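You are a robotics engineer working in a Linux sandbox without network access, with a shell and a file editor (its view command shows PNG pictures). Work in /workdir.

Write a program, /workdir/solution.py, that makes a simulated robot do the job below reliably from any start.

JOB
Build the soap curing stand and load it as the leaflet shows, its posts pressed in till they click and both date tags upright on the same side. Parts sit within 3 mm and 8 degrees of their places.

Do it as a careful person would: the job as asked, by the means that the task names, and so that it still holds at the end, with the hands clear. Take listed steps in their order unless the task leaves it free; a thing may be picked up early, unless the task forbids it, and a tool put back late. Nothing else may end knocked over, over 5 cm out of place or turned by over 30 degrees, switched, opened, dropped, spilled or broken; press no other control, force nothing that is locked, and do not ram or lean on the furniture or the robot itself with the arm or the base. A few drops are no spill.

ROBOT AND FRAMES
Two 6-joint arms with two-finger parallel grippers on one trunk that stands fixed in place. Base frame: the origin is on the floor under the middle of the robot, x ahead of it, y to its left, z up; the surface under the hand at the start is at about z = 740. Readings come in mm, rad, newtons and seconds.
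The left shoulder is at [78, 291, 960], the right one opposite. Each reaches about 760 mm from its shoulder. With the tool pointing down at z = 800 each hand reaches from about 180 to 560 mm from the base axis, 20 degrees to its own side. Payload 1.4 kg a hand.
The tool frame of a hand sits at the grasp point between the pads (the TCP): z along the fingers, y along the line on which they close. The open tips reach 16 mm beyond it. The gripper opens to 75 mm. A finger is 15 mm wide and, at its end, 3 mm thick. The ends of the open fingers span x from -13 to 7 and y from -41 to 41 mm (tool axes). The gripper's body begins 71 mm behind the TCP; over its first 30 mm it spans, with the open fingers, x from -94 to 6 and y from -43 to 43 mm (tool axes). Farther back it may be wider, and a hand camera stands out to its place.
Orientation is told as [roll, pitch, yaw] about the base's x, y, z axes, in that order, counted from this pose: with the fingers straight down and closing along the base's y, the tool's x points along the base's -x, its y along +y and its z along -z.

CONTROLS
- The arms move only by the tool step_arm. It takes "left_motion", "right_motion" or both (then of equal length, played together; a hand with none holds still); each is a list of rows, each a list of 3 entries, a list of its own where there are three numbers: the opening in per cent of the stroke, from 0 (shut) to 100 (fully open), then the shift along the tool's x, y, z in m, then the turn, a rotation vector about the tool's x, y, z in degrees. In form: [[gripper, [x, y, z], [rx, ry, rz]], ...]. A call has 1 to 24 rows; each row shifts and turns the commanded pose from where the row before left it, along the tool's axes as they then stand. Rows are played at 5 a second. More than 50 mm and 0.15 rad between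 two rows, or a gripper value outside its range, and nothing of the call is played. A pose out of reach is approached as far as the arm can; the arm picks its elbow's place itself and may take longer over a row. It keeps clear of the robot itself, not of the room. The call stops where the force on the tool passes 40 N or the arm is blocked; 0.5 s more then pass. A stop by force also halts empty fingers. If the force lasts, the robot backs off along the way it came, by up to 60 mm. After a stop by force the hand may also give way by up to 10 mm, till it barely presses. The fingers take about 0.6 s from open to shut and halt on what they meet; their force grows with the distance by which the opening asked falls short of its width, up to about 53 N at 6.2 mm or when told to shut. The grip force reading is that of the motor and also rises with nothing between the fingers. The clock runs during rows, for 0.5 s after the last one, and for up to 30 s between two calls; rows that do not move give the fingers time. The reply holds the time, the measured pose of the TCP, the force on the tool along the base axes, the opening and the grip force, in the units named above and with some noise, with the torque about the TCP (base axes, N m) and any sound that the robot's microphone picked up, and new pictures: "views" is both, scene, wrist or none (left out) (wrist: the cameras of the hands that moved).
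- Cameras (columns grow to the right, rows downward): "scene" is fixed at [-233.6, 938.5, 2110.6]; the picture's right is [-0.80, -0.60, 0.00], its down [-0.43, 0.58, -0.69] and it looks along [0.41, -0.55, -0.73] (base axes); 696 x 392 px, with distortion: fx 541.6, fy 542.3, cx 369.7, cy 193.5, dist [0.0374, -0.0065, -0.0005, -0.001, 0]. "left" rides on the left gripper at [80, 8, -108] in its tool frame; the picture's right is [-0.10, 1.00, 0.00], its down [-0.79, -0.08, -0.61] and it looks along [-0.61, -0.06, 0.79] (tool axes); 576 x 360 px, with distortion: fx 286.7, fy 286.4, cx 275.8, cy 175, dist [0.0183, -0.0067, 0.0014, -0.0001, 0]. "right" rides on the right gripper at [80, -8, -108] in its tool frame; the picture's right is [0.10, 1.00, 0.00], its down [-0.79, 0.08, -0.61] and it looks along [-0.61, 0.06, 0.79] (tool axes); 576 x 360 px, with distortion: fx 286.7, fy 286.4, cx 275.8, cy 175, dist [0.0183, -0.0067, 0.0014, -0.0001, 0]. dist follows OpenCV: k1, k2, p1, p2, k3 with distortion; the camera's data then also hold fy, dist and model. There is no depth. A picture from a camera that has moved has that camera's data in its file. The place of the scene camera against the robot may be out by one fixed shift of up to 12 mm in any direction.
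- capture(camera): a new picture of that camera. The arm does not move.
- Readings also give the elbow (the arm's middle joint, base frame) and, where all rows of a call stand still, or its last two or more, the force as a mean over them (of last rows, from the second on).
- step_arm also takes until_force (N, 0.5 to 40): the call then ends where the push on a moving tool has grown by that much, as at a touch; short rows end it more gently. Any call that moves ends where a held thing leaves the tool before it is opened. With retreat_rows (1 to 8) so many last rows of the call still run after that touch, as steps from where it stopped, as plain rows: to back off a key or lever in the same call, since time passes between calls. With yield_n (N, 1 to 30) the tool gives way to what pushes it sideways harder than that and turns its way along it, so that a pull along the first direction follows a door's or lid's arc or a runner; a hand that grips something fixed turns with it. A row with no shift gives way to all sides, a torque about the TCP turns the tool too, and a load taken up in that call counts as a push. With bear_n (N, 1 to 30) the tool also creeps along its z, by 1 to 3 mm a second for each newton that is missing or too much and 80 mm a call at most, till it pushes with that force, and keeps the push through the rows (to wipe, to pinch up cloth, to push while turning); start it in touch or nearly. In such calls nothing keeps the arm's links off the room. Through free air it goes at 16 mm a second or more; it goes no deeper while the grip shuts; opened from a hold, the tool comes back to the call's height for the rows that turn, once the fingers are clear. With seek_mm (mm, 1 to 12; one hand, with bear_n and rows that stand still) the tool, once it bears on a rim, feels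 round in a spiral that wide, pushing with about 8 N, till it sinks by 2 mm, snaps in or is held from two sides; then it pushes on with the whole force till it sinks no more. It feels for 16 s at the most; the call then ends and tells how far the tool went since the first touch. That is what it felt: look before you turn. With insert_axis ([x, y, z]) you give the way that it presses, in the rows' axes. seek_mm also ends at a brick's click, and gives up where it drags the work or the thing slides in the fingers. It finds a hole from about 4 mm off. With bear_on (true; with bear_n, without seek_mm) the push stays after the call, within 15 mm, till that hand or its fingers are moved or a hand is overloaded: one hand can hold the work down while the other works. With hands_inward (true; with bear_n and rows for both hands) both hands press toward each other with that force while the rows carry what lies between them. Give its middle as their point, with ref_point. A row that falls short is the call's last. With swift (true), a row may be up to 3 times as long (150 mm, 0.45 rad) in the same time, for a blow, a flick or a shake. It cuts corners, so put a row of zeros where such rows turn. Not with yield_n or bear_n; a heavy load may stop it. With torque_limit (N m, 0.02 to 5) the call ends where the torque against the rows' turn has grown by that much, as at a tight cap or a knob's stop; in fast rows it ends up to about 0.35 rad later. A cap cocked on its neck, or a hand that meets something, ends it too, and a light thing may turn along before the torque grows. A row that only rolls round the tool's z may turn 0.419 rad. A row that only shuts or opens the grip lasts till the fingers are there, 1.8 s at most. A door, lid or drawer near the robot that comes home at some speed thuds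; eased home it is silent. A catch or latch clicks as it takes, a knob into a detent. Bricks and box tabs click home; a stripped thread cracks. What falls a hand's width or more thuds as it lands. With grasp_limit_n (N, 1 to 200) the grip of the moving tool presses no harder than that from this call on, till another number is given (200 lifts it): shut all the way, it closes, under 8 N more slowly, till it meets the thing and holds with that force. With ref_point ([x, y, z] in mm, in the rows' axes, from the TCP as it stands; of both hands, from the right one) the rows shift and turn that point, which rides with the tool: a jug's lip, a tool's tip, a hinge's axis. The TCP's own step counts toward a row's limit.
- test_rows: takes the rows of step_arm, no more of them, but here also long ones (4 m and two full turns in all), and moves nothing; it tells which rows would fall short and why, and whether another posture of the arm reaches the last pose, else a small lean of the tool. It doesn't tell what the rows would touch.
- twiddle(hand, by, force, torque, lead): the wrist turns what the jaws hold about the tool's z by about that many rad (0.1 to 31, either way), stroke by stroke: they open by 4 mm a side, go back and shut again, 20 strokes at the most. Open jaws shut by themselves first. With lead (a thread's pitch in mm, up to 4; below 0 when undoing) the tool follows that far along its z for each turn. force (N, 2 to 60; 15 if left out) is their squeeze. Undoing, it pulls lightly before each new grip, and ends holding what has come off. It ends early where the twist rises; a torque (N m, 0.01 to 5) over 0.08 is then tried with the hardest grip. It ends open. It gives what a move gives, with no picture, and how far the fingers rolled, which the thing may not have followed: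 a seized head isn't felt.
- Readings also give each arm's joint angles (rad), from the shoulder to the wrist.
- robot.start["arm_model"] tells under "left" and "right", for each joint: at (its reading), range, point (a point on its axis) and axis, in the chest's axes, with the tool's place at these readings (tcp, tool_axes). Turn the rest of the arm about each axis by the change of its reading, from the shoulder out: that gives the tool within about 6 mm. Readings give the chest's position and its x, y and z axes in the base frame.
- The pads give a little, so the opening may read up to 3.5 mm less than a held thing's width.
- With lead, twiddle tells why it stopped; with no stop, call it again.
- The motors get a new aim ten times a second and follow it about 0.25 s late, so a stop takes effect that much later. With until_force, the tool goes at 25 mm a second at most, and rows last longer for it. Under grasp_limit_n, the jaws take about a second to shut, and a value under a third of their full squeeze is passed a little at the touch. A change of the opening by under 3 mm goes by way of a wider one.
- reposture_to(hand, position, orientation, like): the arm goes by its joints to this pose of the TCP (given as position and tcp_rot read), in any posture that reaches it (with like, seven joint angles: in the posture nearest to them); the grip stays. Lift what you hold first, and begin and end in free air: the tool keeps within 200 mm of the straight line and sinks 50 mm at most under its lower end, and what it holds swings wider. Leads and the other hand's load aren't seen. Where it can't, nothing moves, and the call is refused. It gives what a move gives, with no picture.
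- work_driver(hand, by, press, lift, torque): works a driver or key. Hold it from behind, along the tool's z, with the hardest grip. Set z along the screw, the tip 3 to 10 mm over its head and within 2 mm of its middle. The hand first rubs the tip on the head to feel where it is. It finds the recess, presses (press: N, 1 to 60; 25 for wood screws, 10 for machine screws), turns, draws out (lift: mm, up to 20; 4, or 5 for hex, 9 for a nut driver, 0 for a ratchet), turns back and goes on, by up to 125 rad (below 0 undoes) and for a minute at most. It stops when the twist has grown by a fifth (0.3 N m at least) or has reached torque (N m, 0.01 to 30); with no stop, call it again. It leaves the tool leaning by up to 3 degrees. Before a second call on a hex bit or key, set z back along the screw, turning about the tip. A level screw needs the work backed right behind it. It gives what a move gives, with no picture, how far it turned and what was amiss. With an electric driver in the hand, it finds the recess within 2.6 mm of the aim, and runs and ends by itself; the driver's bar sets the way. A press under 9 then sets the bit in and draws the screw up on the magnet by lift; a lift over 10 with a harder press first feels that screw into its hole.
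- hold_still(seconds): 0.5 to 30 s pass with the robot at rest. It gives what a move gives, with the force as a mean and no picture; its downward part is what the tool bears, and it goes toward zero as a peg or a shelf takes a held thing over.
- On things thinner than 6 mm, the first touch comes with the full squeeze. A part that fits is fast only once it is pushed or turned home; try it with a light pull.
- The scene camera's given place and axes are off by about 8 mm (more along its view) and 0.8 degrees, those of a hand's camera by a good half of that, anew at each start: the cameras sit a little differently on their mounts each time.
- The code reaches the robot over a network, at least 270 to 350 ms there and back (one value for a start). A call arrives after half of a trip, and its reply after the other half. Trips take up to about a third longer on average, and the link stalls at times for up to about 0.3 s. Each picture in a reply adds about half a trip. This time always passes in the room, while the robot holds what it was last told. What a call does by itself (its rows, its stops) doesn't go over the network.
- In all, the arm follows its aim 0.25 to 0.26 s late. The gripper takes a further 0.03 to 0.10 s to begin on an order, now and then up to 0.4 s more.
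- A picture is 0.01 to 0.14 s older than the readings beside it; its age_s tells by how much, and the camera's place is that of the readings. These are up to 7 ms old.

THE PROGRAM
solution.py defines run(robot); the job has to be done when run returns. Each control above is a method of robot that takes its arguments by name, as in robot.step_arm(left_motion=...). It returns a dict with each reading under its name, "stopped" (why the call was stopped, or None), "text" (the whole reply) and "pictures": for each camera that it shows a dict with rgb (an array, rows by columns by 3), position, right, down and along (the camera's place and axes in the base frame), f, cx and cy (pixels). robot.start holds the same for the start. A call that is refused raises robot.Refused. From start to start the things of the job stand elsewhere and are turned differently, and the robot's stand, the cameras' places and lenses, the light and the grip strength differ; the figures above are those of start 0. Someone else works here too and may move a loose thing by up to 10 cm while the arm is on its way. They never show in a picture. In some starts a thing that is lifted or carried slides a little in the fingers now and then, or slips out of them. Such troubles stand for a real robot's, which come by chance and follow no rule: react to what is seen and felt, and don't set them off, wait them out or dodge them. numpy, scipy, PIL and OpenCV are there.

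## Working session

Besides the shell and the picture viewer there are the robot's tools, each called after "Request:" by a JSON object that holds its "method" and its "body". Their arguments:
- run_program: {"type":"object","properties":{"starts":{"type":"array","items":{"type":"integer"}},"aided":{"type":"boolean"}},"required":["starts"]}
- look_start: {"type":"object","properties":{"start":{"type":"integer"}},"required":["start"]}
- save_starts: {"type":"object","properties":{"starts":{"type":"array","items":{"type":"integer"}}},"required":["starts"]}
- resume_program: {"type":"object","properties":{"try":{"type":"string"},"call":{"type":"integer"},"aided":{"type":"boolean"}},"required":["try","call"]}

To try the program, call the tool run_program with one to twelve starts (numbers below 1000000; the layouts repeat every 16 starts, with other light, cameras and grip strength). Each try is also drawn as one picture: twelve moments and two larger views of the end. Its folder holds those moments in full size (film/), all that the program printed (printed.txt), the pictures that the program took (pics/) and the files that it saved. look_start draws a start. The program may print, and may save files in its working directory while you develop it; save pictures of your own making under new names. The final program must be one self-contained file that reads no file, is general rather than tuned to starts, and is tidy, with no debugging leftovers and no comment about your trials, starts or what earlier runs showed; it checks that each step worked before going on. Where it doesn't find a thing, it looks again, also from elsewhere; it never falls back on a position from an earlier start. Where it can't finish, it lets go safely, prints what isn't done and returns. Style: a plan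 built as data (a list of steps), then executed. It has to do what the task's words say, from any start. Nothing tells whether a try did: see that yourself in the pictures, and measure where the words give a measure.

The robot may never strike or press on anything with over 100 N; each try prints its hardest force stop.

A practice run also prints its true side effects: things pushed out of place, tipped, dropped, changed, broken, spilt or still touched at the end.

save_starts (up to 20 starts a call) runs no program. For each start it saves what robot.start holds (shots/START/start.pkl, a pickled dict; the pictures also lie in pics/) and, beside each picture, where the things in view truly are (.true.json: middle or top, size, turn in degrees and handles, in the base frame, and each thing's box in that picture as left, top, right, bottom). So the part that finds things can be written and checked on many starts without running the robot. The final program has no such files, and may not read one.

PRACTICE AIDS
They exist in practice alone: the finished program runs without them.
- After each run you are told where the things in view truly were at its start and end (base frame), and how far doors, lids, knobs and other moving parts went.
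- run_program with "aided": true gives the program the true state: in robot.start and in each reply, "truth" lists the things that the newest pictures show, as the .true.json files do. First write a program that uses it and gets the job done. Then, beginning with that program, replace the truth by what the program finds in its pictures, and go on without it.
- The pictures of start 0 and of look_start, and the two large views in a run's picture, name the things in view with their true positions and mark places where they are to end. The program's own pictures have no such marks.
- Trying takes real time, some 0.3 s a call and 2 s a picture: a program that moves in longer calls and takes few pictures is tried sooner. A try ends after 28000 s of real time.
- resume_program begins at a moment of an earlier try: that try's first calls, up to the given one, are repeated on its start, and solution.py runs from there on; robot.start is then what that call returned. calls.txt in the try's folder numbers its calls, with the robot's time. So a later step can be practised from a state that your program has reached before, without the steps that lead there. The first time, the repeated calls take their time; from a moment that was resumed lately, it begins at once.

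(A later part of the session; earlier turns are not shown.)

```bash
cd /workdir; grep -n "tag.*w40" runs/0*/log.txt | grep -v "024_start32\|024_start45" | cut -c1-170; for s in 39 44; do echo == $s; sed -n '/^SURVEY/,$p' runs/024_start$s/log.txt | grep "MOVE\|!!\|FOUND\|HOME\|confirm\|PECK" | uniq -c | cut -c5-150 | head -90; done
```

```text
runs/008_start0/log.txt:479:MOVE blue tag [ 346.4 -422.7  766.3] right w40 lean 18>18 askew 0 cost 2.2 SEAT [497.8 -70.1 784. ]
runs/008_start10/log.txt:242:MOVE blue tag [ 396.9 -373.2  767.5] right w40 lean 27>26 askew 0 cost 2.7 SEAT [547.5 -23.8 784. ]
runs/009_start0/log.txt:212:MOVE blue tag [ 345.6 -422.6  767.1] right w40 lean 18>18 askew 0 cost 2.0 SEAT [497.9 -72.3 784. ]
runs/009_start0/log.txt:663:MOVE orange tag [ 345.9 -332.2  767.3] right w40 lean 18>18 askew 0 cost 2.1 SEAT [497.9 -72.3 874. ]
runs/009_start11/log.txt:283:MOVE blue tag [ 296.5 -373.2  768.2] right w40 lean 8>7 askew 0 cost 2.5 SEAT [447.7 -22.8 784. ]
runs/009_start11/log.txt:730:MOVE orange tag [ 296.2 -283.4  767.5] right w40 lean 11>11 askew 0 cost 2.5 SEAT [447.7 -22.8 874. ]
runs/009_start5/log.txt:362:MOVE blue tag [ 347.8 -475.7  765.6] right w40 lean 18>18 askew 0 cost 2.2 SEAT [ 499.1 -122.5  784. ]
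runs/009_start7/log.txt:250:MOVE blue tag [ 293.7 -474.2  767.9] right w40 lean 18>18 askew 0 cost 2.3 SEAT [ 448.2 -123.7  784. ]
runs/009_start7/log.txt:623:MOVE orange tag [ 294.4 -383.5  767.8] right w40 lean 7>7 askew 0 cost 2.1 SEAT [ 448.2 -123.7  874. ]
runs/014_start1/log.txt:239:MOVE blue tag [ 395.2 -373.6  767.2] right w40 lean 37>37 askew 0 cost 2.3 SEAT [548.4 -22.8 784. ]
runs/014_start12/log.txt:295:MOVE blue tag [ 395.3 -524.6  766.7] right w40 lean 18>18 askew 0 cost 2.1 SEAT [ 548.1 -172.1  784. ]
runs/014_start2/log.txt:341:MOVE blue tag [ 345.5 -574.3  767.6] right w40 lean 18>18 askew 0 cost 2.0 SEAT [ 504.2 -219.5  784. ]
runs/014_start5/log.txt:245:MOVE blue tag [ 348.  -474.7  765.8] right w40 lean 18>18 askew 0 cost 2.2 SEAT [ 499.3 -122.5  784. ]
runs/014_start9/log.txt:357:MOVE blue tag [ 395.7 -423.   767. ] right w40 lean 18>18 askew 0 cost 2.1 SEAT [547.6 -71.7 784. ]
runs/024_start39/log.txt:67:MOVE blue tag [ 344.7 -433.2  749.2] right w40 lean 11>15 askew 0 cost 15.3 STAGE [364.5 113.9 747.5]
runs/024_start39/log.txt:92:MOVE blue tag [364.7 117.8 750.5] right w40 lean 15>15 askew 0 cost 14.9 STAGE [364.5 113.9 747.5]
runs/024_start39/log.txt:114:MOVE blue tag [365.6 114.2 750.7] left w40 lean -37>52 askew 0 cost 8.4 STAGE [364.5 113.9 766. ]
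runs/024_start39/log.txt:145:MOVE blue tag [364.5  91.7 747.8] left w40 lean 11>14 askew 0 cost 15.0 STAGE [379.5 188.9 747.5]
runs/024_start39/log.txt:166:MOVE blue tag [378.4 188.3 749. ] left w40 lean -38>52 askew 0 cost 7.4 STAGE [439.5  98.9 766. ]
runs/024_start44/log.txt:91:MOVE blue tag [ 535.5 -372.6  748.4] right w40 lean 17>14 askew 0 cost 15.1 STAGE [ 508.8 -398.1  747.5]
runs/024_start44/log.txt:116:MOVE blue tag [ 508.1 -398.2  748.5] right w40 lean 51>-38 askew 0 cost 7.7 STAGE [ 508.8 -398.1  766. ]
runs/024_start44/log.txt:149:MOVE blue tag [ 508.7 -415.8  750.8] right w40 lean 0>0 askew 0 cost 15.4 STAGE [ 463.8 -503.1  747.5]
runs/024_start44/log.txt:172:MOVE blue tag [ 465.7 -502.9  749.9] right w40 lean 52>-38 askew 0 cost 7.8 STAGE [ 448.8 -398.1  766. ]
runs/024_start44/log.txt:206:MOVE blue tag [ 446.8 -413.5  749.3] right w40 lean -12>-15 askew 0 cost 27.0 STAGE [478.8  51.9 747.5]
runs/024_start44/log.txt:228:MOVE blue tag [481.4  47.1 749.4] left w40 lean 15>14 askew 0 cost 19.0 STAGE [478.8 216.9 747.5]
runs/024_start44/log.txt:251:MOVE blue tag [481.8 215.7 748.3] left w40 lean 45>-45 askew 0 cost 12.0 STAGE [673.8 336.9 760. ]
== 39
  1 MOVE blue tag [ 294.2 -474.3  768.2] right w3 lean 14>14 askew 0 cost 0.5 SEAT [ 448.4 -123.9  784. ]
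  1   confirm blue tag [ 1.  -1.2  0.4  0.   0.3  0. ] share 0.90 n66
  1 !! Trying again: the blue tag slipped out of the fingers
  1   FOUND [('blue tag', [345.0, -433.0, 749.0], [-1.0, -0.05, -0.06], False)] lost []
  1 MOVE blue tag [ 344.7 -433.2  749.2] right w40 lean 11>15 askew 0 cost 15.3 STAGE [364.5 113.9 747.5]
  1   confirm blue tag [ 0.8 -1.3  1.1  0.5 -0.8  0.3] share 0.79 n66
  1   confirm blue tag [0.3 2.2 3.  0.9 0.1 0.6] share 0.89 n66
  1 MOVE blue tag [364.7 117.8 750.5] right w40 lean 15>15 askew 0 cost 14.9 STAGE [364.5 113.9 747.5]
  1   confirm blue tag [-0.1 -0.5  0.7  0.2  0.2 -0.2] share 0.90 n66
  1   confirm blue tag [ 1.5  0.8  3.2  0.9  0.  -0.3] share 0.87 n66
  1 MOVE blue tag [365.6 114.2 750.7] left w40 lean -37>52 askew 0 cost 8.4 STAGE [364.5 113.9 766. ]
  1   confirm blue tag [ 0.2 -2.4 -0.2  0.   0.   0.1] share 0.94 n66
  1 !! Trying again: the blue tag is not seen in its place
  1   FOUND [('blue tag', [364.0, 92.0, 748.0], [-1.0, -0.06, -0.01], False)] lost []
  1 MOVE blue tag [364.5  91.7 747.8] left w40 lean 11>14 askew 0 cost 15.0 STAGE [379.5 188.9 747.5]
  1   confirm blue tag [-0.6 -1.1  0.3 -0.  -0.1  0.1] share 0.80 n50
  1   confirm blue tag [-2.3 -1.1  1.5  0.  -0.2 -0.6] share 0.95 n66
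  1 MOVE blue tag [378.4 188.3 749. ] left w40 lean -38>52 askew 0 cost 7.4 STAGE [439.5  98.9 766. ]
  1   confirm blue tag [ 2.2 -1.5  0.5 -0.  -0.  -0.2] share 0.92 n66
  1   confirm blue tag [-1.3  3.1  0.2  0.3  0.1  0.1] share 0.86 n66
  1 MOVE blue tag [438.2 102.6 766.2] right w3 lean 20>20 askew 0 cost 0.5 SEAT [ 448.4 -123.9  784. ]
  1   confirm blue tag [ 0.5 -3.   0.2  0.6  0.4 -0. ] share 0.81 n66
  1   HOME blue tag -0.6 
  1 MOVE post [297.4 107.1 802.8] right w18 lean 15>14 askew 0 cost 0.1 SEAT [ 517.6 -286.3  805. ]
  1   confirm post [-4.7  2.   0.8  0.1 -0.3  0. ] share 0.56 n73
  1 !! Trying again: the post slipped out of the fingers
  3   FOUND [] lost ['post']
  1   FOUND [('post', [410.0, 11.0, 777.0], [-0.93, 0.02, 0.37], False)] lost []
  1 MOVE post [297.5 159.1 805.3] right w18 lean 21>22 askew 0 cost 0.1 SEAT [ 517.6 -286.3  805. ]
  1   confirm post [ 0.9 -0.7  0.2  0.1  0.2 -0. ] share 0.76 n74
  1 !! Trying again: the post slipped out of the fingers
  1   FOUND [('post', [342.0, 127.0, 803.0], [-0.02, 0.01, 1.0], False)] lost ['post']
  1   FOUND [] lost ['post']
  1   FOUND [('post', [399.0, 0.0, 780.0], [-0.99, 0.0, -0.16], False)] lost []
  1 MOVE post [341.4 126.8 803. ] right w18 lean 15>14 askew 0 cost 0.1 SEAT [ 517.6 -286.3  805. ]
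  1   confirm post [-0.3  0.3 -0.2  0.1  0.1  0. ] share 0.75 n71
  1   HOME post -0.6 snap
  1 MOVE post [298.3 264.7 805.8] left w18 lean 21>22 askew 0 cost 0.5 SEAT [519.3  37.8 805. ]
  1   confirm post [-4.4 -2.5 -1.2  0.9  0.1 -0.3] share 0.64 n74
  1 !! Trying again: the post slipped out of the fingers
  1   FOUND [('post', [495.0, 111.0, 754.0], [-1.0, -0.0, -0.0], False)] lost []
  1 MOVE post [297.5 211.9 802.9] left w18 lean 15>14 askew 0 cost 0.1 SEAT [451.3  38.2 805. ]
  1   confirm post [ 1.3 -1.7 -0.2  0.3 -0.4  0.2] share 0.57 n71
  1 !! Trying again: the post slipped out of the fingers
  1   FOUND [('post', [383.0, 132.0, 755.0], [-1.0, -0.0, 0.02], False)] lost []
  1 MOVE post [399.5  -0.2 779.1] left w18 lean 54>-45 askew 0 cost 4.6 SEAT [451.3  38.2 805. ]
  1   confirm post [-4.3  0.1  0.2 -0.  -0.1  0.1] share 0.73 n59
  1   PECK post 12.3 
  1   PECK post 13.5 
  1   PECK post 11.8 
  1   PECK post 12.2 
  1   PECK post 4.9 
  1   PECK post 17.0 
  1   PECK post 16.7 
  1   PECK post 17.2 
  1   PECK post 15.8 
  1   PECK post 16.1 
  1   PECK post 15.5 
  1   PECK post 14.2 
  1   HOME post 1.0 
  1 !! Trying again: the post gives no click
  1 MOVE post [456.6  40.9 831.9] left w16 lean -45>45 askew 0 cost 2.0 STAGE [409.5 203.9 755. ]
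  1   confirm post [ 2.6 -0.8  0.1  0.1  0.4  0.2] share 0.75 n24
  1 MOVE post [383.5 131.5 755.2] right w18 lean 36>-52 askew 0 cost 4.0 SEAT [ 449.6 -286.   805. ]
  1   confirm post [-0.8  0.9  2.   1.2  0.7  0.4] share 0.72 n69
  1   HOME post 0.9 snap
  1 MOVE post [413.7 202.2 755.1] left w18 lean 29>29 askew 0 cost 10.7 STAGE [394.5 128.9 755. ]
  1   confirm post [-0.   0.4  0.2  0.   0.1 -0.1] share 0.91 n54
  1   confirm post [ 0.7  1.8  0.8 -0.9  0.5 -0.1] share 0.88 n59
  1 MOVE post [396.2 132.8 755.8] left w18 lean 36>-52 askew 0 cost 3.5 SEAT [451.3  38.2 805. ]
  1   confirm post [-4.2 -4.3  0.4  0.8 -0.4 -0.3] share 0.85 n71
  1   HOME post 2.8 snap
  3 !! Trying again: the post can't be taken
  1 MOVE post [495.5 112.5 754.6] left w18 lean 44>-45 askew 0 cost 3.8 SEAT [519.3  37.8 805. ]
  1   confirm post [-4.4  0.9  0.3 -0.4 -0.4 -0.3] share 0.84 n67
  1   PECK post 14.8 
  1   PECK post 10.2 
  1   HOME post 0.9 
  1 !! Trying again: the post gives no click
  1 MOVE post [518.2  36.1 828.3] left w16 lean -44>44 askew 0 cost 1.9 STAGE [469.5 128.9 755. ]
  1   confirm post [ 1.4  0.1 -0.2  0.3  0.3  0.5] share 0.67 n24
  1 MOVE post [469.2 129.4 754.8] left w18 lean 14>15 askew 0 cost 10.2 STAGE [379.5 188.9 755. ]
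  1   confirm post [ 1.1 -2.7  0.3 -0.1 -0.1  0.1] share 0.90 n54
  1   confirm post [-1.6 -0.4  0.4 -0.1  0.1  0.4] share 0.90 n57
  1 MOVE post [378.9 188.9 755.4] right w18 lean 44>-45 askew 0 cost 4.0 SEAT [519.3  37.8 805. ]
  1   confirm post [-1.2  1.7  1.1  0.7 -0.4 -0.1] share 0.87 n67
  1   HOME post -0.3 snap
  1 MOVE deck [ 343.9 -123.8  747.2] right w10 lean 14>14 askew 0 cost 0.1 SEAT [ 484.5 -124.1  846. ]
  1   confirm deck [ 0.4  1.8  0.6  0.1 -0.2 -0. ] share 0.94 n348
  1   HOME deck 0.4 
== 44
  1 MOVE blue tag [ 394.7 -524.8  766.6] right w3 lean 6>5 askew 0 cost 0.8 SEAT [ 547.7 -172.9  784. ]
  1   confirm blue tag [ 0.5 -1.7  0.4  0.2  0.6 -0.1] share 0.81 n66
  1 !! Trying again: the blue tag slipped out of the fingers
  1   FOUND [('blue tag', [536.0, -373.0, 748.0], [-1.0, -0.05, -0.02], False)] lost []
  1 MOVE honey soap [ 588.7 -407.7  770.8] right w22 lean 37>37 askew 0 cost 1.1 STAGE [ 538.8 -653.1  765. ]
  1   confirm honey soap [ 0.3 -0.9 -0.2 -0.1  0.4  0.1] share 0.95 n78
  1   confirm honey soap [ 2.9  0.5  2.2 -1.1  0.2  0.9] share 0.84 n78
  1 MOVE blue tag [ 535.5 -372.6  748.4] right w40 lean 17>14 askew 0 cost 15.1 STAGE [ 508.8 -398.1  747.5]
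  1   confirm blue tag [ 0.9 -2.9  0.2  0.3 -0.1 -0. ] share 0.93 n52
  1   confirm blue tag [-0.3  0.5  1.   0.1  0.1 -0.4] share 0.73 n33
  1 MOVE blue tag [ 508.1 -398.2  748.5] right w40 lean 51>-38 askew 0 cost 7.7 STAGE [ 508.8 -398.1  766. ]
  1   confirm blue tag [ 0.3  0.2 -0.6 -0.5 -0.1  0.1] share 0.97 n66
  1 !! Trying again: the blue tag is not seen in its place
  1   FOUND [('blue tag', [509.0, -416.0, 751.0], [-1.0, -0.01, 0.02], False)] lost []
  1 MOVE blue tag [ 508.7 -415.8  750.8] right w40 lean 0>0 askew 0 cost 15.4 STAGE [ 463.8 -503.1  747.5]
  1   confirm blue tag [ 1.2 -1.6 -0.1  0.3 -0.  -0.3] share 0.88 n52
  1   confirm blue tag [ 0.   0.1  2.4  0.  -0.6  0.4] share 0.87 n66
  1 MOVE blue tag [ 465.7 -502.9  749.9] right w40 lean 52>-38 askew 0 cost 7.8 STAGE [ 448.8 -398.1  766. ]
  1   confirm blue tag [ 0.8 -0.2 -1.2 -0.4  0.5  0. ] share 0.96 n66
  1 !! Trying again: the blue tag is not seen in its place
  1   FOUND [('blue tag', [447.0, -414.0, 749.0], [-1.0, 0.02, -0.04], False)] lost []
  1 MOVE blue tag [ 446.8 -413.5  749.3] right w40 lean -12>-15 askew 0 cost 27.0 STAGE [478.8  51.9 747.5]
  1   confirm blue tag [ 2.9  0.2 -0.2 -0.1  0.1 -0.8] share 0.87 n46
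  1   confirm blue tag [ 1.2 -3.8  1.9 -0.2 -0.2 -1.4] share 0.78 n66
  1 MOVE blue tag [481.4  47.1 749.4] left w40 lean 15>14 askew 0 cost 19.0 STAGE [478.8 216.9 747.5]
  1   confirm blue tag [-2.1  1.4 -0.6 -0.3  0.2 -0.1] share 0.91 n66
  1   confirm blue tag [ 0.5  0.9  0.8 -0.7  0.3  0.1] share 0.92 n66
  1 MOVE blue tag [481.8 215.7 748.3] left w40 lean 45>-45 askew 0 cost 12.0 STAGE [673.8 336.9 760. ]
  1   confirm blue tag [-0.5  2.2 -0.2 -0.1 -0.  -1. ] share 0.89 n20
  1   confirm blue tag [ 2.6 -2.1  0.6 -0.2  0.7  0.2] share 0.93 n66
  1 MOVE blue tag [675.8 334.2 760.6] left w3 lean 44>45 askew 0 cost 3.7 SEAT [ 544.3 -172.9  790.1]
  1   confirm blue tag [-1.   2.6 -0.4 -0.7  0.4  0.1] share 0.50 n66
  1   PECK blue tag 7.5 
  1   HOME blue tag 1.9 
  1 MOVE post [397.5 109.4 802.7] right w18 lean 21>22 askew 0 cost 0.8 SEAT [ 617.3 -335.3  805. ]
  1   confirm post [ 3.8  0.6  1.5  0.3  0.6 -0. ] share 0.64 n74
  1 !! Trying again: the post slipped out of the fingers
  1   FOUND [] lost ['post']
  1   FOUND [('post', [396.0, 81.0, 814.0], [-0.01, -0.0, 1.0], False)] lost []
  1 MOVE post [396.9  57.1 802.6] right w18 lean 22>22 askew 0 cost 1.5 SEAT [ 617.3 -335.3  805. ]
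  1 !! Trying again: the post is not seen in its place
  1   FOUND [] lost []
  1 MOVE post [396.   56.8 803.4] right w18 lean 23>22 askew 0 cost 1.2 SEAT [ 617.3 -335.3  805. ]
  1   confirm post [-5.5 15.2  0.1  0.  -0.2  0. ] share 0.38 n59
  1 MOVE post [390.5  72.  803.5] right w18 lean 22>22 askew 0 cost 1.4 SEAT [ 617.3 -335.3  805. ]
  1   confirm post [  4.9 -13.1   0.6  -0.6  -1.   -0. ] share 0.61 n75
  1 MOVE post [394.8  81.  816.3] right w18 lean 23>22 askew 0 cost 0.9 SEAT [ 617.3 -335.3  805. ]
  1   confirm post [-0.4  1.8  0.4 -0.1 -0.3  0. ] share 0.64 n51
  1   HOME post -1.2 snap
  1 MOVE post [397.5 214.  805.4] right w18 lean 43>45 askew 0 cost 2.0 SEAT [618.4 -11.1 805. ]
  1   confirm post [ 1.6 -1.3  1.5  0.3  0.2 -0.1] share 0.66 n71
  1 !! Trying again: the post slipped out of the fingers
  1   FOUND [] lost ['post']
  1   FOUND [('post', [405.0, 188.0, 813.0], [-0.02, 0.01, 1.0], False)] lost []
  1 MOVE post [395.6 163.1 803.6] left w18 lean 45>45 askew 0 cost 2.4 SEAT [618.4 -11.1 805. ]
  1   confirm post [ 2.7 -2.5 -0.2 -0.1 -0.1 -0.1] share 0.43 n71
  1 !! Trying again: the post slipped out of the fingers
  1   FOUND [('post', [410.0, 205.0, 793.0], [-0.08, -0.0, 1.0], False)] lost []
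  1 MOVE post [410.1 205.  793.3] left w18 lean 42>37 askew 0 cost 2.8 SEAT [618.4 -11.1 805. ]
  1 !! Trying again: the post is not seen in its place
  1   FOUND [('post', [451.0, 155.0, 755.0], [-1.0, -0.01, -0.0], False)] lost []
  1 MOVE post [396.9  56.7 803.4] right w18 lean 15>14 askew 0 cost 0.5 SEAT [ 549.3 -335.   805. ]
  1   confirm post [ 2.2 -0.9  1.1  0.8  0.2  0.1] share 0.57 n71
  1 !! Trying again: the post slipped out of the fingers
  1   FOUND [('post', [447.0, 43.0, 763.0], [-0.99, 0.02, 0.13], False)] lost []
  1 MOVE post [405.4 187.1 816.5] left w18 lean 29>29 askew 0 cost 1.2 SEAT [550.4 -10.8 805. ]
  1   confirm post [-1.9 -0.4 -1.2  0.5 -0.1 -0.1] share 0.65 n80
  1   PECK post 9.1 
  1   HOME post -0.5 snap
  1 MOVE post [446.7  42.6 762.6] right w18 lean 37>-45 askew 0 cost 1.6 SEAT [ 549.3 -335.   805. ]
  1   confirm post [-1.3  4.8  0.5  0.3  0.1  1.3] share 0.73 n64
  1   HOME post -2.4 snap
  1 MOVE post [452.2 155.8 757.2] left w18 lean 0>0 askew 0 cost 14.3 STAGE [598.8 141.9 755. ]
  1   confirm post [-2.8 -3.2 -0.3 -0.   0.  -0.2] share 0.89 n59
  1   confirm post [-0.6  0.3 -0.8  0.1 -0.  -0.3] share 0.78 n60
 14 !! Trying again: the post can't be taken
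  1 !! Stopped: too many tries have failed
  1 !! Not done: press the four posts in till they click; set the deck on the posts, its slot above that of the base; put the orange tag into the 
  1 !! END calls 476 cpu 309 troubles 25 seated 4
```

```bash
cd /workdir; ls; wc -l src/*.py; cat mk.sh; ls runs | tail -30
```

```text
dev
k0.py
mk.sh
pics
runs
shots
solution.py
src
start0
tr.py
v
    97 src/10_geometry.py
   203 src/20_arm.py
   128 src/25_shapes.py
   266 src/30_picture.py
   167 src/40_trays.py
   246 src/45_search.py
   105 src/50_room.py
   323 src/60_planner.py
   317 src/70_scene.py
   445 src/80_job.py
    42 src/90_plan.py
  2339 total
cd /workdir; cat src/*.py dev/spy.py dev/trace.py > solution.py; python -m pyflakes solution.py 2>/dev/null | head; python -c "import solution"
016_start6
016_start7
017_start3
017_start4
017_start9
018_start15
019_start0
019_start7
020_start17
020_start19
020_start26
020_start31
021_start27
021_start33
021_start35
021_start47
022_start16
022_start18
022_start21
022_start22
023_start23
023_start24
023_start28
023_start29
023_start30
023_start42
024_start32
024_start39
024_start44
024_start45
```

```bash
cd /workdir; cat src/10_geometry.py src/20_arm.py
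```

```text
"""Builds the soap curing stand and loads it as the leaflet shows.

Lengths are in mm and poses are 4 x 4 matrices in the robot's base frame. Everything is
found with the two hand cameras. The job itself is the list PLAN at the end of the file.
"""
import functools
import itertools
from collections import namedtuple

import cv2
import numpy as np


class Trouble(Exception):
    """Something did not work as it should."""


class Hopeless(Exception):
    """The job can't be finished."""


class Dropped(Trouble):
    """A held thing has left the fingers."""

    def __init__(self, thing):
        super().__init__(f"the {thing.name} slipped out of the fingers")
        self.thing = thing


# ------------------------------------------------------------------------------ geometry

X, Y, Z = np.eye(3)
inverse = np.linalg.inv


def norm(vectors):
    return np.linalg.norm(vectors, axis=-1)


def unit(vectors):
    return vectors / (norm(vectors)[..., None] + 1e-12)


def shift(position):
    pose = np.eye(4)
    pose[:3, 3] = position
    return pose


def twist(step):
    """The pose of a step given as three shifts and a rotation vector in rad."""
    pose = shift(step[:3])
    pose[:3, :3] = cv2.Rodrigues(np.array(step[3:], float))[0]
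    return pose


def turn(axis, degrees):
    return twist(np.r_[0, 0, 0, axis * np.radians(degrees)])


def difference(start, end):
    """The step that leads from one pose to another, in the axes of the first."""
    step = inverse(start) @ end
    return np.r_[step[:3, 3], cv2.Rodrigues(step[:3, :3].copy())[0].ravel()]


def apart(first, second):
    """Distance and angle in degrees between two poses."""
    step = difference(first, second)
    return norm(step[:3]), np.degrees(norm(step[3:]))


def carry(pose, points):
    """Points given in a frame, in the frame that its pose is given in."""
    return points @ pose[:3, :3].T + pose[:3, 3]


def heading(vector):
    return np.degrees(np.arctan2(vector[1], vector[0]))


def level(position, yaw):
    return shift(position) @ turn(Z, yaw)


def hand_pose(position, yaw=0, lean=0, roll=0):
    """Fingers down, turned by yaw; a positive lean points them away from the camera."""
    return level(position, yaw) @ turn(X, roll) @ turn(Y, 180 - lean)


def straight(start, end, pace, least=0):
    """Poses on the straight way to end, at most pace mm apart."""
    step = difference(start, end)
    count = int(max(norm(step[:3]) / pace, norm(step[3:]) * 300 / pace, least)) + 1
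    return [start @ twist(step * (k + 1) / count) for k in range(count)]


# ---------------------------------------------------------------------------------- arms

UPPER_ARM, FOREARM, FOREARM_BEND = 264.0, np.hypot(60, 245), np.arctan2(60, 245)
WRIST_LINK = 74.0
WRIST_TO_TCP = np.array([44.0, 0.0, 166.3])
JOINT_LOW = np.array([-2.58, -1.535, 0.035, -1.535, 0.035, -2.059])
JOINT_HIGH = np.array([3.01, 2.059, 3.05, 1.535, 3.106, 2.059])
STROKE = 75.0
# The joints give with the posture, but only slowly: by about so many rad in a row.
GIVE_PACE = 0.012


def spin(axis, angle):
    """Rotation matrices about a coordinate axis (0, 1, 2) for an array of angles."""
    matrix = np.zeros(np.shape(angle) + (3, 3))
    first, second = (axis + 1) % 3, (axis + 2) % 3
    matrix[..., axis, axis] = 1
    matrix[..., first, first] = matrix[..., second, second] = np.cos(angle)
    matrix[..., second, first] = np.sin(angle)
    matrix[..., first, second] = -np.sin(angle)
    return matrix


class Chain:
    """The kinematics of one arm as drawn. All methods take arrays of joints or poses."""

    def __init__(self, side):
        self.side = side
        self.shoulder = np.array([60.0, 300.0 * side, 960.0])
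        self.flange = np.array([[1, 0, 0], [0, 0, -side], [0, side, 0]], float)

    def links(self, joints):
        """Elbow, end of the forearm and wrist."""
        azimuth = -self.side * joints[..., :1]
        pitch = np.cumsum(joints[..., 1:4], axis=-1) - [0, FOREARM_BEND, 0]
        lengths = np.array([UPPER_ARM, FOREARM, WRIST_LINK])
        out = 20 + np.cumsum(lengths * np.sin(pitch), axis=-1)
        up = np.cumsum(lengths * np.cos(pitch), axis=-1)
        return self.shoulder + np.stack([out * np.cos(azimuth), out * np.sin(azimuth), up], -1)

    def forward(self, joints):
        rotation = (spin(2, -self.side * joints[..., 0]) @ spin(1, joints[..., 1:4].sum(-1))
                    @ spin(0, -self.side * joints[..., 4]) @ spin(1, joints[..., 5]) @ self.flange)
        pose = np.zeros(joints.shape[:-1] + (4, 4))
        pose[..., :3, :3] = rotation
        pose[..., :3, 3] = self.links(joints)[..., 2, :] + rotation @ WRIST_TO_TCP
        pose[..., 3, 3] = 1
        return pose

    def solve(self, pose):
        """The joints for a pose, and by how many mm the arm could stretch farther."""
        rotation = pose[..., :3, :3]
        wrist = pose[..., :3, 3] - rotation @ WRIST_TO_TCP - self.shoulder
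        azimuth = np.arctan2(wrist[..., 1], wrist[..., 0])
        local = spin(2, -azimuth) @ rotation
        pitch = np.arctan2(local[..., 0, 2], local[..., 2, 2]) % (2 * np.pi)
        out = norm(wrist[..., :2]) - 20 - WRIST_LINK * np.sin(pitch)
        up = wrist[..., 2] - WRIST_LINK * np.cos(pitch)
        span = np.hypot(out, up)
        bend = np.arccos(np.clip((span ** 2 - UPPER_ARM ** 2 - FOREARM ** 2)
                                 / (2 * UPPER_ARM * FOREARM), -1, 1))
        upper = np.arctan2(out, up) - np.arctan2(FOREARM * np.sin(bend),
                                                 UPPER_ARM + FOREARM * np.cos(bend))
        elbow = bend + FOREARM_BEND
        local = spin(1, -pitch) @ local
        swing = np.arctan2(local[..., 2, 2], -self.side * local[..., 1, 2])
        local = spin(0, self.side * swing) @ local @ self.flange.T
        joints = np.stack([-self.side * azimuth, upper, elbow, pitch - upper - elbow, swing,
                           np.arctan2(local[..., 0, 2], local[..., 0, 0])], -1)
        return joints, UPPER_ARM + FOREARM - span


def sag(joints):
    """How far the arm's own weight bends its joints, against a middling posture."""
    pitch = np.cumsum(joints[..., 1:4], axis=-1) - [0, FOREARM_BEND, 0]
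    lever = np.sin(pitch)
    hand = (1.0 + 0.8 * np.sin(joints[..., 4])) * lever[..., 2]
    bent = np.zeros_like(joints)
    bent[..., 1] = 0.03 * (8.7 * lever[..., 0] + 5.2 * lever[..., 1] + hand - 10)
    bent[..., 2] = 0.2 * (5.2 * lever[..., 1] + hand - 5.5)
    bent[..., 3] = 0.35 * (hand - 0.7)
    return np.radians(bent)


class Arm:
    """One arm. Poses are true ones: the errors of its readings are taken out here.

    error holds the offsets of the six joints, the shift of the shoulder and the step by
    which the camera sits off its mount.
    """

    def __init__(self, robot, name, side):
        self.robot, self.name, self.side = robot, name, side
        self.chain = Chain(side)
        self.error = np.zeros(15)
        self.note(robot.start)
        self.mount = inverse(self.read) @ camera_pose(robot.start["pictures"][name])
        self.fingertip, self.white_balance = None, np.ones(3)
        self.opening, self.asked, self.aimed = self.width, self.width, self.joints
        self.load, self.hold, self.span = None, None, 0.0
        self.heard = ""

    def note(self, reply):
        roll, pitch, yaw = np.degrees(reply[self.name + "_tcp_rot"])
        self.read = (shift(reply[self.name + "_position"]) @ turn(Z, yaw) @ turn(Y, pitch)
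                     @ turn(X, roll) @ turn(Y, 180))
        self.joints = self.chain.solve(self.read)[0]
        self.width = reply[self.name + "_gripper_width"]
        self.force = np.array(reply[self.name + "_contact_force"])

    def true(self, joints, error=None):
        error = self.error if error is None else error
        return shift(error[6:9]) @ self.chain.forward(joints + error[:6] + sag(joints))

    def true_joints(self, joints):
        return self.chain.solve(self.true(joints))[0]

    @property
    def pose(self):
        return self.true(self.joints)

    @property
    def aim(self):
        """The pose that the last move was meant to reach."""
        return self.true(self.aimed)

    @property
    def eye(self):
        """The camera's pose in the tool frame."""
        return self.mount @ twist(self.error[9:])

    def solve(self, pose):
        """The joint readings for true poses, and the room left (below 0: out of reach)."""
        joints, stretch = self.chain.solve(shift(-self.error[6:9]) @ pose)
        joints = joints - self.error[:6]
        joints = joints - sag(joints)
        limits = np.minimum(joints - JOINT_LOW, JOINT_HIGH - joints).min(-1)
        elbow = np.maximum(joints[..., 2] - FOREARM_BEND, 0)
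        stretch = np.minimum(stretch, (UPPER_ARM + FOREARM) * (1 - np.cos(elbow / 2)))
        return joints, np.minimum(stretch - 4, 150 * (limits - 0.04))

    def send(self, steps, **options):
        """Plays steps of the tool. Returns whether the robot stopped them.

        The fingers take up a new opening only once they are well away from where they were.
        """
        gone = np.cumsum([norm(step[:3]) for step in steps])
        grips = np.clip(100 * np.where(gone < min(50, gone[-1]), self.asked, self.opening) / STROKE, 0, 100)
        rows = [[grip, (step[:3] / 1000).tolist(), np.degrees(step[3:]).tolist()]
                for grip, step in zip(grips.tolist(), steps)]
        self.asked = self.opening
        for first in range(0, len(rows), 24):
            reply = self.robot.step_arm(**{self.name + "_motion": rows[first:first + 24]}, **options)
            self.note(reply)
            self.heard += str(reply.get("heard") or "")
            if self.load and self.width < self.span / 2:
                thing, self.load, self.aimed = self.load, None, self.joints
                thing.pose = self.pose @ self.hold
                raise Dropped(thing)
            if reply["stopped"]:
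                self.aimed = self.joints
                return True
        return False

    def play(self, way, onward=False, **options):
        """Moves through a list of joint readings. Returns whether the move was stopped.

        A move starts where the arm has got to, which takes out its droop. An onward move
        starts from the last aim instead, so that pushes on something do not pile up.
        """
        poses = [self.chain.forward(self.aimed) if onward else self.read]
        corners = np.vstack([self.aimed if onward else self.joints, way])
        for joints, give in zip(way, np.diff(self.true_joints(corners) - corners, axis=0)):
            poses += straight(poses[-1], self.chain.forward(joints), 43, abs(give).max() / GIVE_PACE)
        self.aimed = way[-1]
        return self.send([difference(*pair) for pair in zip(poses, poses[1:])], **options)

    def slide(self, pose, pace=20, onward=False, **options):
        """Moves to a pose in a straight line, by pace mm a row."""
        joints = self.solve(np.array(straight(self.aim if onward else self.pose, pose, pace)))[0]
        return self.play(joints, onward, **options)

    def settle(self, pose, point, tolerance):
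        """Moves to a pose till a point of the tool frame is in its place, seen from above.

        Returns False if something keeps the tool from getting down there.
        """
        for _ in range(4):
            self.slide(pose, pace=5)
            astray = carry(self.pose, point) - carry(pose, point)
            if astray[2] > 4 or norm(astray[:2]) < tolerance:
                break
            pose = shift(max(astray[2] - 1, 0) * Z) @ pose
        return astray[2] <= 4

    def look(self):
        return Picture(self.robot.capture(camera=self.name)["pictures"][self.name], self)

    def grip(self, opening, squeeze=None):
        self.opening = opening
        self.send([np.zeros(6)], **({} if squeeze is None else {"grasp_limit_n": squeeze}))
```

```bash
cd /workdir; cat src/25_shapes.py src/50_room.py
```

```text
# -------------------------------------------------------------------------------- shapes
# An edge sample is a row of a point, the normals of its two faces and a kind.

OUTLINE, RIM, CREASE = 0, 1, 2
Shape = namedtuple("Shape", "edges boxes rounding")
TABLE_Z, MAT_Z = 740.0, 746.0
POCKETS_Y = (121.1, 78.6, 36.05, -36.05, -78.6, -121.1)
HOLES = {"back left": (34, 162.1), "back right": (34, -162.1),
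         "front left": (-34, 162.1), "front right": (-34, -162.1)}
SLOT_X, POCKET_DEPTH, SLOT_DEPTH = -36.1, 12.0, 12.0
TRAY_TOP = {"base": 30.0, "deck": 20.0}
PLATE_TOP = {"base": 18.0, "deck": 8.0}
SOAP_HALF, TAG_HALF = np.array([35.0, 11.0, 25.0]), np.array([1.5, 20.0, 20.0])
POST_BODY, POST_PEG = 82.0, 12.0
HANDLE, HANDLE_HALF = np.array([4.0, 0.0, 39.0]), np.array([24.0, 5.0, 19.0])
CORNERS = np.array(list(itertools.product((-1, 1), repeat=3)))


def edge(start, end, face, other, kind, spacing, least=1):
    start, end = np.array(start, float), np.array(end, float)
    length = norm(end - start)
    count = max(least, int(length / spacing))
    margin = min(1.0 / length, 0.5)
    along = margin + (np.arange(count) + 0.5) / count * (1 - 2 * margin)
    return np.c_[start + (end - start) * along[:, None], np.tile(np.r_[face, other, kind], (count, 1))]


def box_edges(centre, half, spacing):
    found = []
    for k, a, b in itertools.product(range(3), (-1, 1), (-1, 1)):
        along, face, other = np.eye(3)[k], a * np.eye(3)[k - 1], b * np.eye(3)[k - 2]
        middle = centre + (face + other) * half
        found.append(edge(middle - along * half, middle + along * half, face, other, OUTLINE, spacing,
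                          least=12 if along @ half > 9 else 3))
    return np.vstack(found)


def recess_edges(centre, half, spacing):
    return np.vstack([edge(centre + (out - along) * half, centre + (out + along) * half, Z, -out, RIM, spacing)
                      for out, along in ((X, Y), (-X, Y), (Y, X), (-Y, X))])


def spokes(count):
    angle = np.arange(count) * 2 * np.pi / count
    return np.c_[np.cos(angle), np.sin(angle), np.zeros(count)]


def tray_shape(name):
    plate, top = PLATE_TOP[name], TRAY_TOP[name]
    boxes = [(plate / 2 * Z, np.array([50, 178, plate / 2])), (top / 2 * Z, np.array([46, 141, top / 2]))]
    edges = [box_edges(centre, half, 8) for centre, half in boxes]
    edges += [recess_edges(np.array([0, y, top]), np.array([36.3, 12.3, 0]), 5.5) for y in POCKETS_Y]
    edges.append(recess_edges(np.array([SLOT_X, 0, top]), np.array([2.1, 21, 0]), 4))
    for x, y in HOLES.values():
        out = spokes(20)
        edges.append(np.c_[[x, y, plate] + out * (6.0 if name == "deck" else 5.4),
                           np.tile(Z, (20, 1)), -out, np.full(20, RIM)])
    if name == "deck":
        boxes.append((HANDLE, HANDLE_HALF))
    return Shape(np.vstack(edges), boxes, 0.0)


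def block_shape(half, rounding, spacing):
    return Shape(box_edges(np.zeros(3), half - rounding, spacing), [(np.zeros(3), half)], rounding)


def post_shape():
    """A post about its middle: chamfered peg below, pointed peg above."""
    end = POST_BODY / 2
    parts = [[(0, -end - POST_PEG), (3.6, -end - POST_PEG), (5, -end - POST_PEG + 2), (5, -end)],
             [(0, -end), (9, -end), (9, end), (0, end)],
             [(5, end), (5, end + 7), (2.8, end + POST_PEG), (0, end + POST_PEG)]]
    edges = []
    for part, out in itertools.product(parts, spokes(16)):
        sides = [carry(turn(Z, half), out) for half in (-11.25, 11.25)]
        before = None
        for (r0, z0), (r1, z1) in zip(part, part[1:]):
            face, *facets = (unit(radial * (z1 - z0) - Z * (r1 - r0)) for radial in [out] + sides)
            if z1 > z0:
                edges.append(edge(out * r0 + Z * z0, out * r1 + Z * z1, *facets, OUTLINE, 4 if r0 > 8 else 1.6))
            if before is not None:
                edges.append(np.r_[out * r0 + Z * z0, before, face, OUTLINE][None])
            before = face
    boxes = [(np.zeros(3), np.array([7.0, 8.5, end])), (np.zeros(3), np.array([2.0, 2.5, end + POST_PEG]))]
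    return Shape(np.vstack(edges), boxes, 0.0)


SHAPES = {"base": tray_shape("base"), "deck": tray_shape("deck"), "post": post_shape(),
          "soap": block_shape(SOAP_HALF, 1.2, 4.5), "tag": block_shape(TAG_HALF, 0.3, 2.5)}


def finger_points(opening):
    """Points on the outlines of both fingers, in the tool frame."""
    points = []
    for z, thickness in ((16, 2.5), (6, 3.5), (-4, 5), (-15, 6.7), (-27, 12), (-40, 18), (-53, 24), (-71, 24)):
        far = -7 - (16 - z)
        for x in np.linspace(7.5, far, 2 + int((16 - z) / 17)):
            points += [(x, side * (opening / 2 + out), z) for side in (-1, 1) for out in (0, thickness)]
    return np.array(points)


class Thing:
    """A part of the job: its kind (a key of SHAPES), colour and last known pose.

    vouched tells that it was doubted, but several pictures have just shown it in its place.
    """

    def __init__(self, kind, colour, pose, gripped=False):
        self.kind, self.colour, self.pose, self.gripped = kind, colour, pose, gripped
        self.shape = SHAPES[kind]
        self.seat, self.failures, self.drags, self.vouched, self.has_lain = None, [], 0, False, False

    @property
    def position(self):
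        return self.pose[:3, 3]

    @property
    def name(self):
        return f"{self.colour} {self.kind}" if self.kind in ("soap", "tag") else self.kind

    def covers(self, points, margin):
        """Which points lie above or below the thing, or within a margin of it."""
        corners = np.vstack([centre + half * CORNERS for centre, half in self.shape.boxes])
        middle, size, yaw = cv2.minAreaRect(carry(self.pose, corners)[:, :2].astype(np.float32))
        local = (points[..., :2] - middle) @ turn(Z, yaw)[:2, :2]
        return np.all(abs(local) < np.array(size) / 2 + margin, -1)


# ------------------------------------------------------------------------- keeping clear

def hand_balls(opening):
    """The hand as balls (x, y, z, radius) in the tool frame."""
    body = [(x, y, z, 13) for x in np.linspace(-83, -4, 5) for y in (-33, -11, 11, 33) for z in (-76, -96)]
    motor = [(-44, 0, -122, 42), (-44, 0, -160, 42)]
    camera = [(87, 0, -117, 22)] + [(x, 0, -112, 10) for x in (18, 36, 54)]
    fingers = finger_points(opening)
    return np.vstack([np.c_[fingers, np.zeros(len(fingers))], body, motor, camera])


def surface_points(thing, spacing=14):
    """Points over the boxes of a thing, in its own frame."""
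    points = []
    for centre, half in thing.shape.boxes:
        grid = np.array(list(itertools.product(*(np.linspace(-1, 1, 2 + int(2 * h / spacing)) for h in half))))
        points.append(centre + half * grid[abs(grid).max(1) == 1])
    return np.vstack(points)


class Obstacles:
    """Boxes to keep clear of. With grazing, the hand may brush the things."""

    def __init__(self, things, fixtures=(), grazing=False):
        self.things, self.grazing = things, grazing
        boxes = [(thing.pose @ shift(centre), np.maximum(half - 4 * grazing, 1))
                 for thing in things for centre, half in thing.shape.boxes]
        poses, halves = zip(*(boxes + list(fixtures)))
        self.poses, self.halves = np.array(poses), np.array(halves, float)
        self.extent = (abs(self.poses[:, :3, :3]) @ self.halves[..., None])[..., 0]

    def gaps(self, points, radii=0.0, far=40.0):
        """How far each ball stays from the nearest box, up to far."""
        gaps = np.full(points.shape[:-1], far)
        radii = np.broadcast_to(radii, gaps.shape)
        cloud, centres = points.reshape(-1, 3), self.poses[:, :3, 3]
        away = np.maximum(cloud.min(0, initial=1e9) - centres, centres - cloud.max(0, initial=-1e9)) - self.extent
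        some = away.max(1) < far + radii.max(initial=0)
        for pose, half, extent in zip(self.poses[some], self.halves[some], self.extent[some]):
            near = (abs(points - pose[:3, 3]) - extent).max(-1) < far + radii
            if near.any():
                beyond = abs((points[near] - pose[:3, 3]) @ pose[:3, :3]) - half
                gap = norm(np.maximum(beyond, 0)) + np.minimum(beyond.max(1), 0) - radii[near]
                gaps[near] = np.minimum(gaps[near], gap)
        return gaps

    def clearance(self, arm, joints, balls, far=12.0):
        """The smallest gap of the hand, wrist and forearm for each row of joint readings."""
        tools = arm.true(joints)
        points = balls[:, :3] @ np.swapaxes(tools[:, :3, :3], 1, 2) + tools[:, None, :3, 3]
        elbow, end, wrist = np.split(arm.chain.links(arm.true_joints(joints)), 3, axis=1)
        forearm = end + (elbow - end) * np.array([[0], [0.25], [0.5], [0.75], [1]])
        motor = wrist + 58 * unit(np.cross(wrist - end, np.cross(Z, wrist - arm.chain.shoulder)))
        radii = np.r_[balls[:, 3], [45] * 5, 38]
        return self.gaps(np.concatenate([points, forearm, motor], 1), radii, far).min(1)


def raised(arm, joints, height, pull):
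    """Joints that take the tool up to a height and nearer to the shoulder, as far as they can."""
    pose = arm.chain.forward(joints)
    inward = unit((arm.chain.shoulder - pose[:3, 3]) * (1, 1, 0))
    joints = arm.chain.solve(shift(max(0, height - pose[2, 3]) * Z + pull * inward) @ pose)[0]
    joints = joints + max(0, FOREARM_BEND + 0.45 - joints[2]) * np.array([0, -0.5, 1, -0.5, 0, 0])
    return np.clip(joints, JOINT_LOW + 0.07, JOINT_HIGH - 0.07)


def eased(arm, corners, pace):
    """Joint readings along the corners, in rows that start and end gently, and the way gone.

    A nearly stretched arm goes slowly, since its elbow swings far for a short step.
    """
    fine = np.vstack([np.linspace(a, b, 30) for a, b in zip(corners, corners[1:])])
    poses = arm.chain.forward(fine)
    turned = np.linalg.norm(np.diff(poses[:, :3, :3], axis=0), axis=(1, 2)) * 215
    gone = np.r_[0, np.cumsum(np.maximum(norm(np.diff(poses[:, :3, 3], axis=0)), turned))]
    paces = np.minimum(pace, np.minimum(12 + gone, 6 + 0.5 * (gone[-1] - gone)))
    paces, marks = np.minimum(paces, 7 + 0.5 * arm.chain.solve(poses)[1]), [0.0]
    while marks[-1] < gone[-1] or len(marks) == 1:
        marks.append(min(gone[-1], marks[-1] + np.interp(marks[-1], gone, paces)))
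    return np.stack([np.interp(marks, gone, column) for column in fine.T], 1), np.array(marks)


def route(arm, goal, obstacles, margin):
    """The lowest way to the goal joints that keeps the hand and its load clear of things."""
    balls = hand_balls(max(arm.width, arm.opening))
    if arm.load:
        points = carry(arm.hold, surface_points(arm.load))
        balls = np.vstack([balls, np.c_[points, np.zeros(len(points))]])
    best = None
    for height, pull in ((0, 0), (880, 0), (920, 0), (960, 0), (960, 70), (1010, 0), (1010, 70), (1070, 100)):
        vias = [raised(arm, end, height, pull) for end in (arm.joints, goal)] if height else []
        way, gone = eased(arm, [arm.joints] + vias + [goal], 32 if arm.load else 40)
        gaps = obstacles.clearance(arm, np.vstack([way, (way[1:] + way[:-1]) / 2]), balls, margin + 2.0)
        gone = np.r_[gone, (gone[1:] + gone[:-1]) / 2]
        wanted = np.minimum(gaps[0] + 0.15 * gone, gaps[len(way) - 1] + 0.15 * (gone.max() - gone)) - 2
        lack = (np.minimum(wanted, margin) - gaps).max()
        if best is None or lack < best[0]:
            best = lack, way[1:], gaps.min() - min(gaps[0], gaps[len(way) - 1], 4)
        if lack <= 0:
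            break
    if best[2] < -3:
        raise Trouble("no free way")
    return best[1]
```

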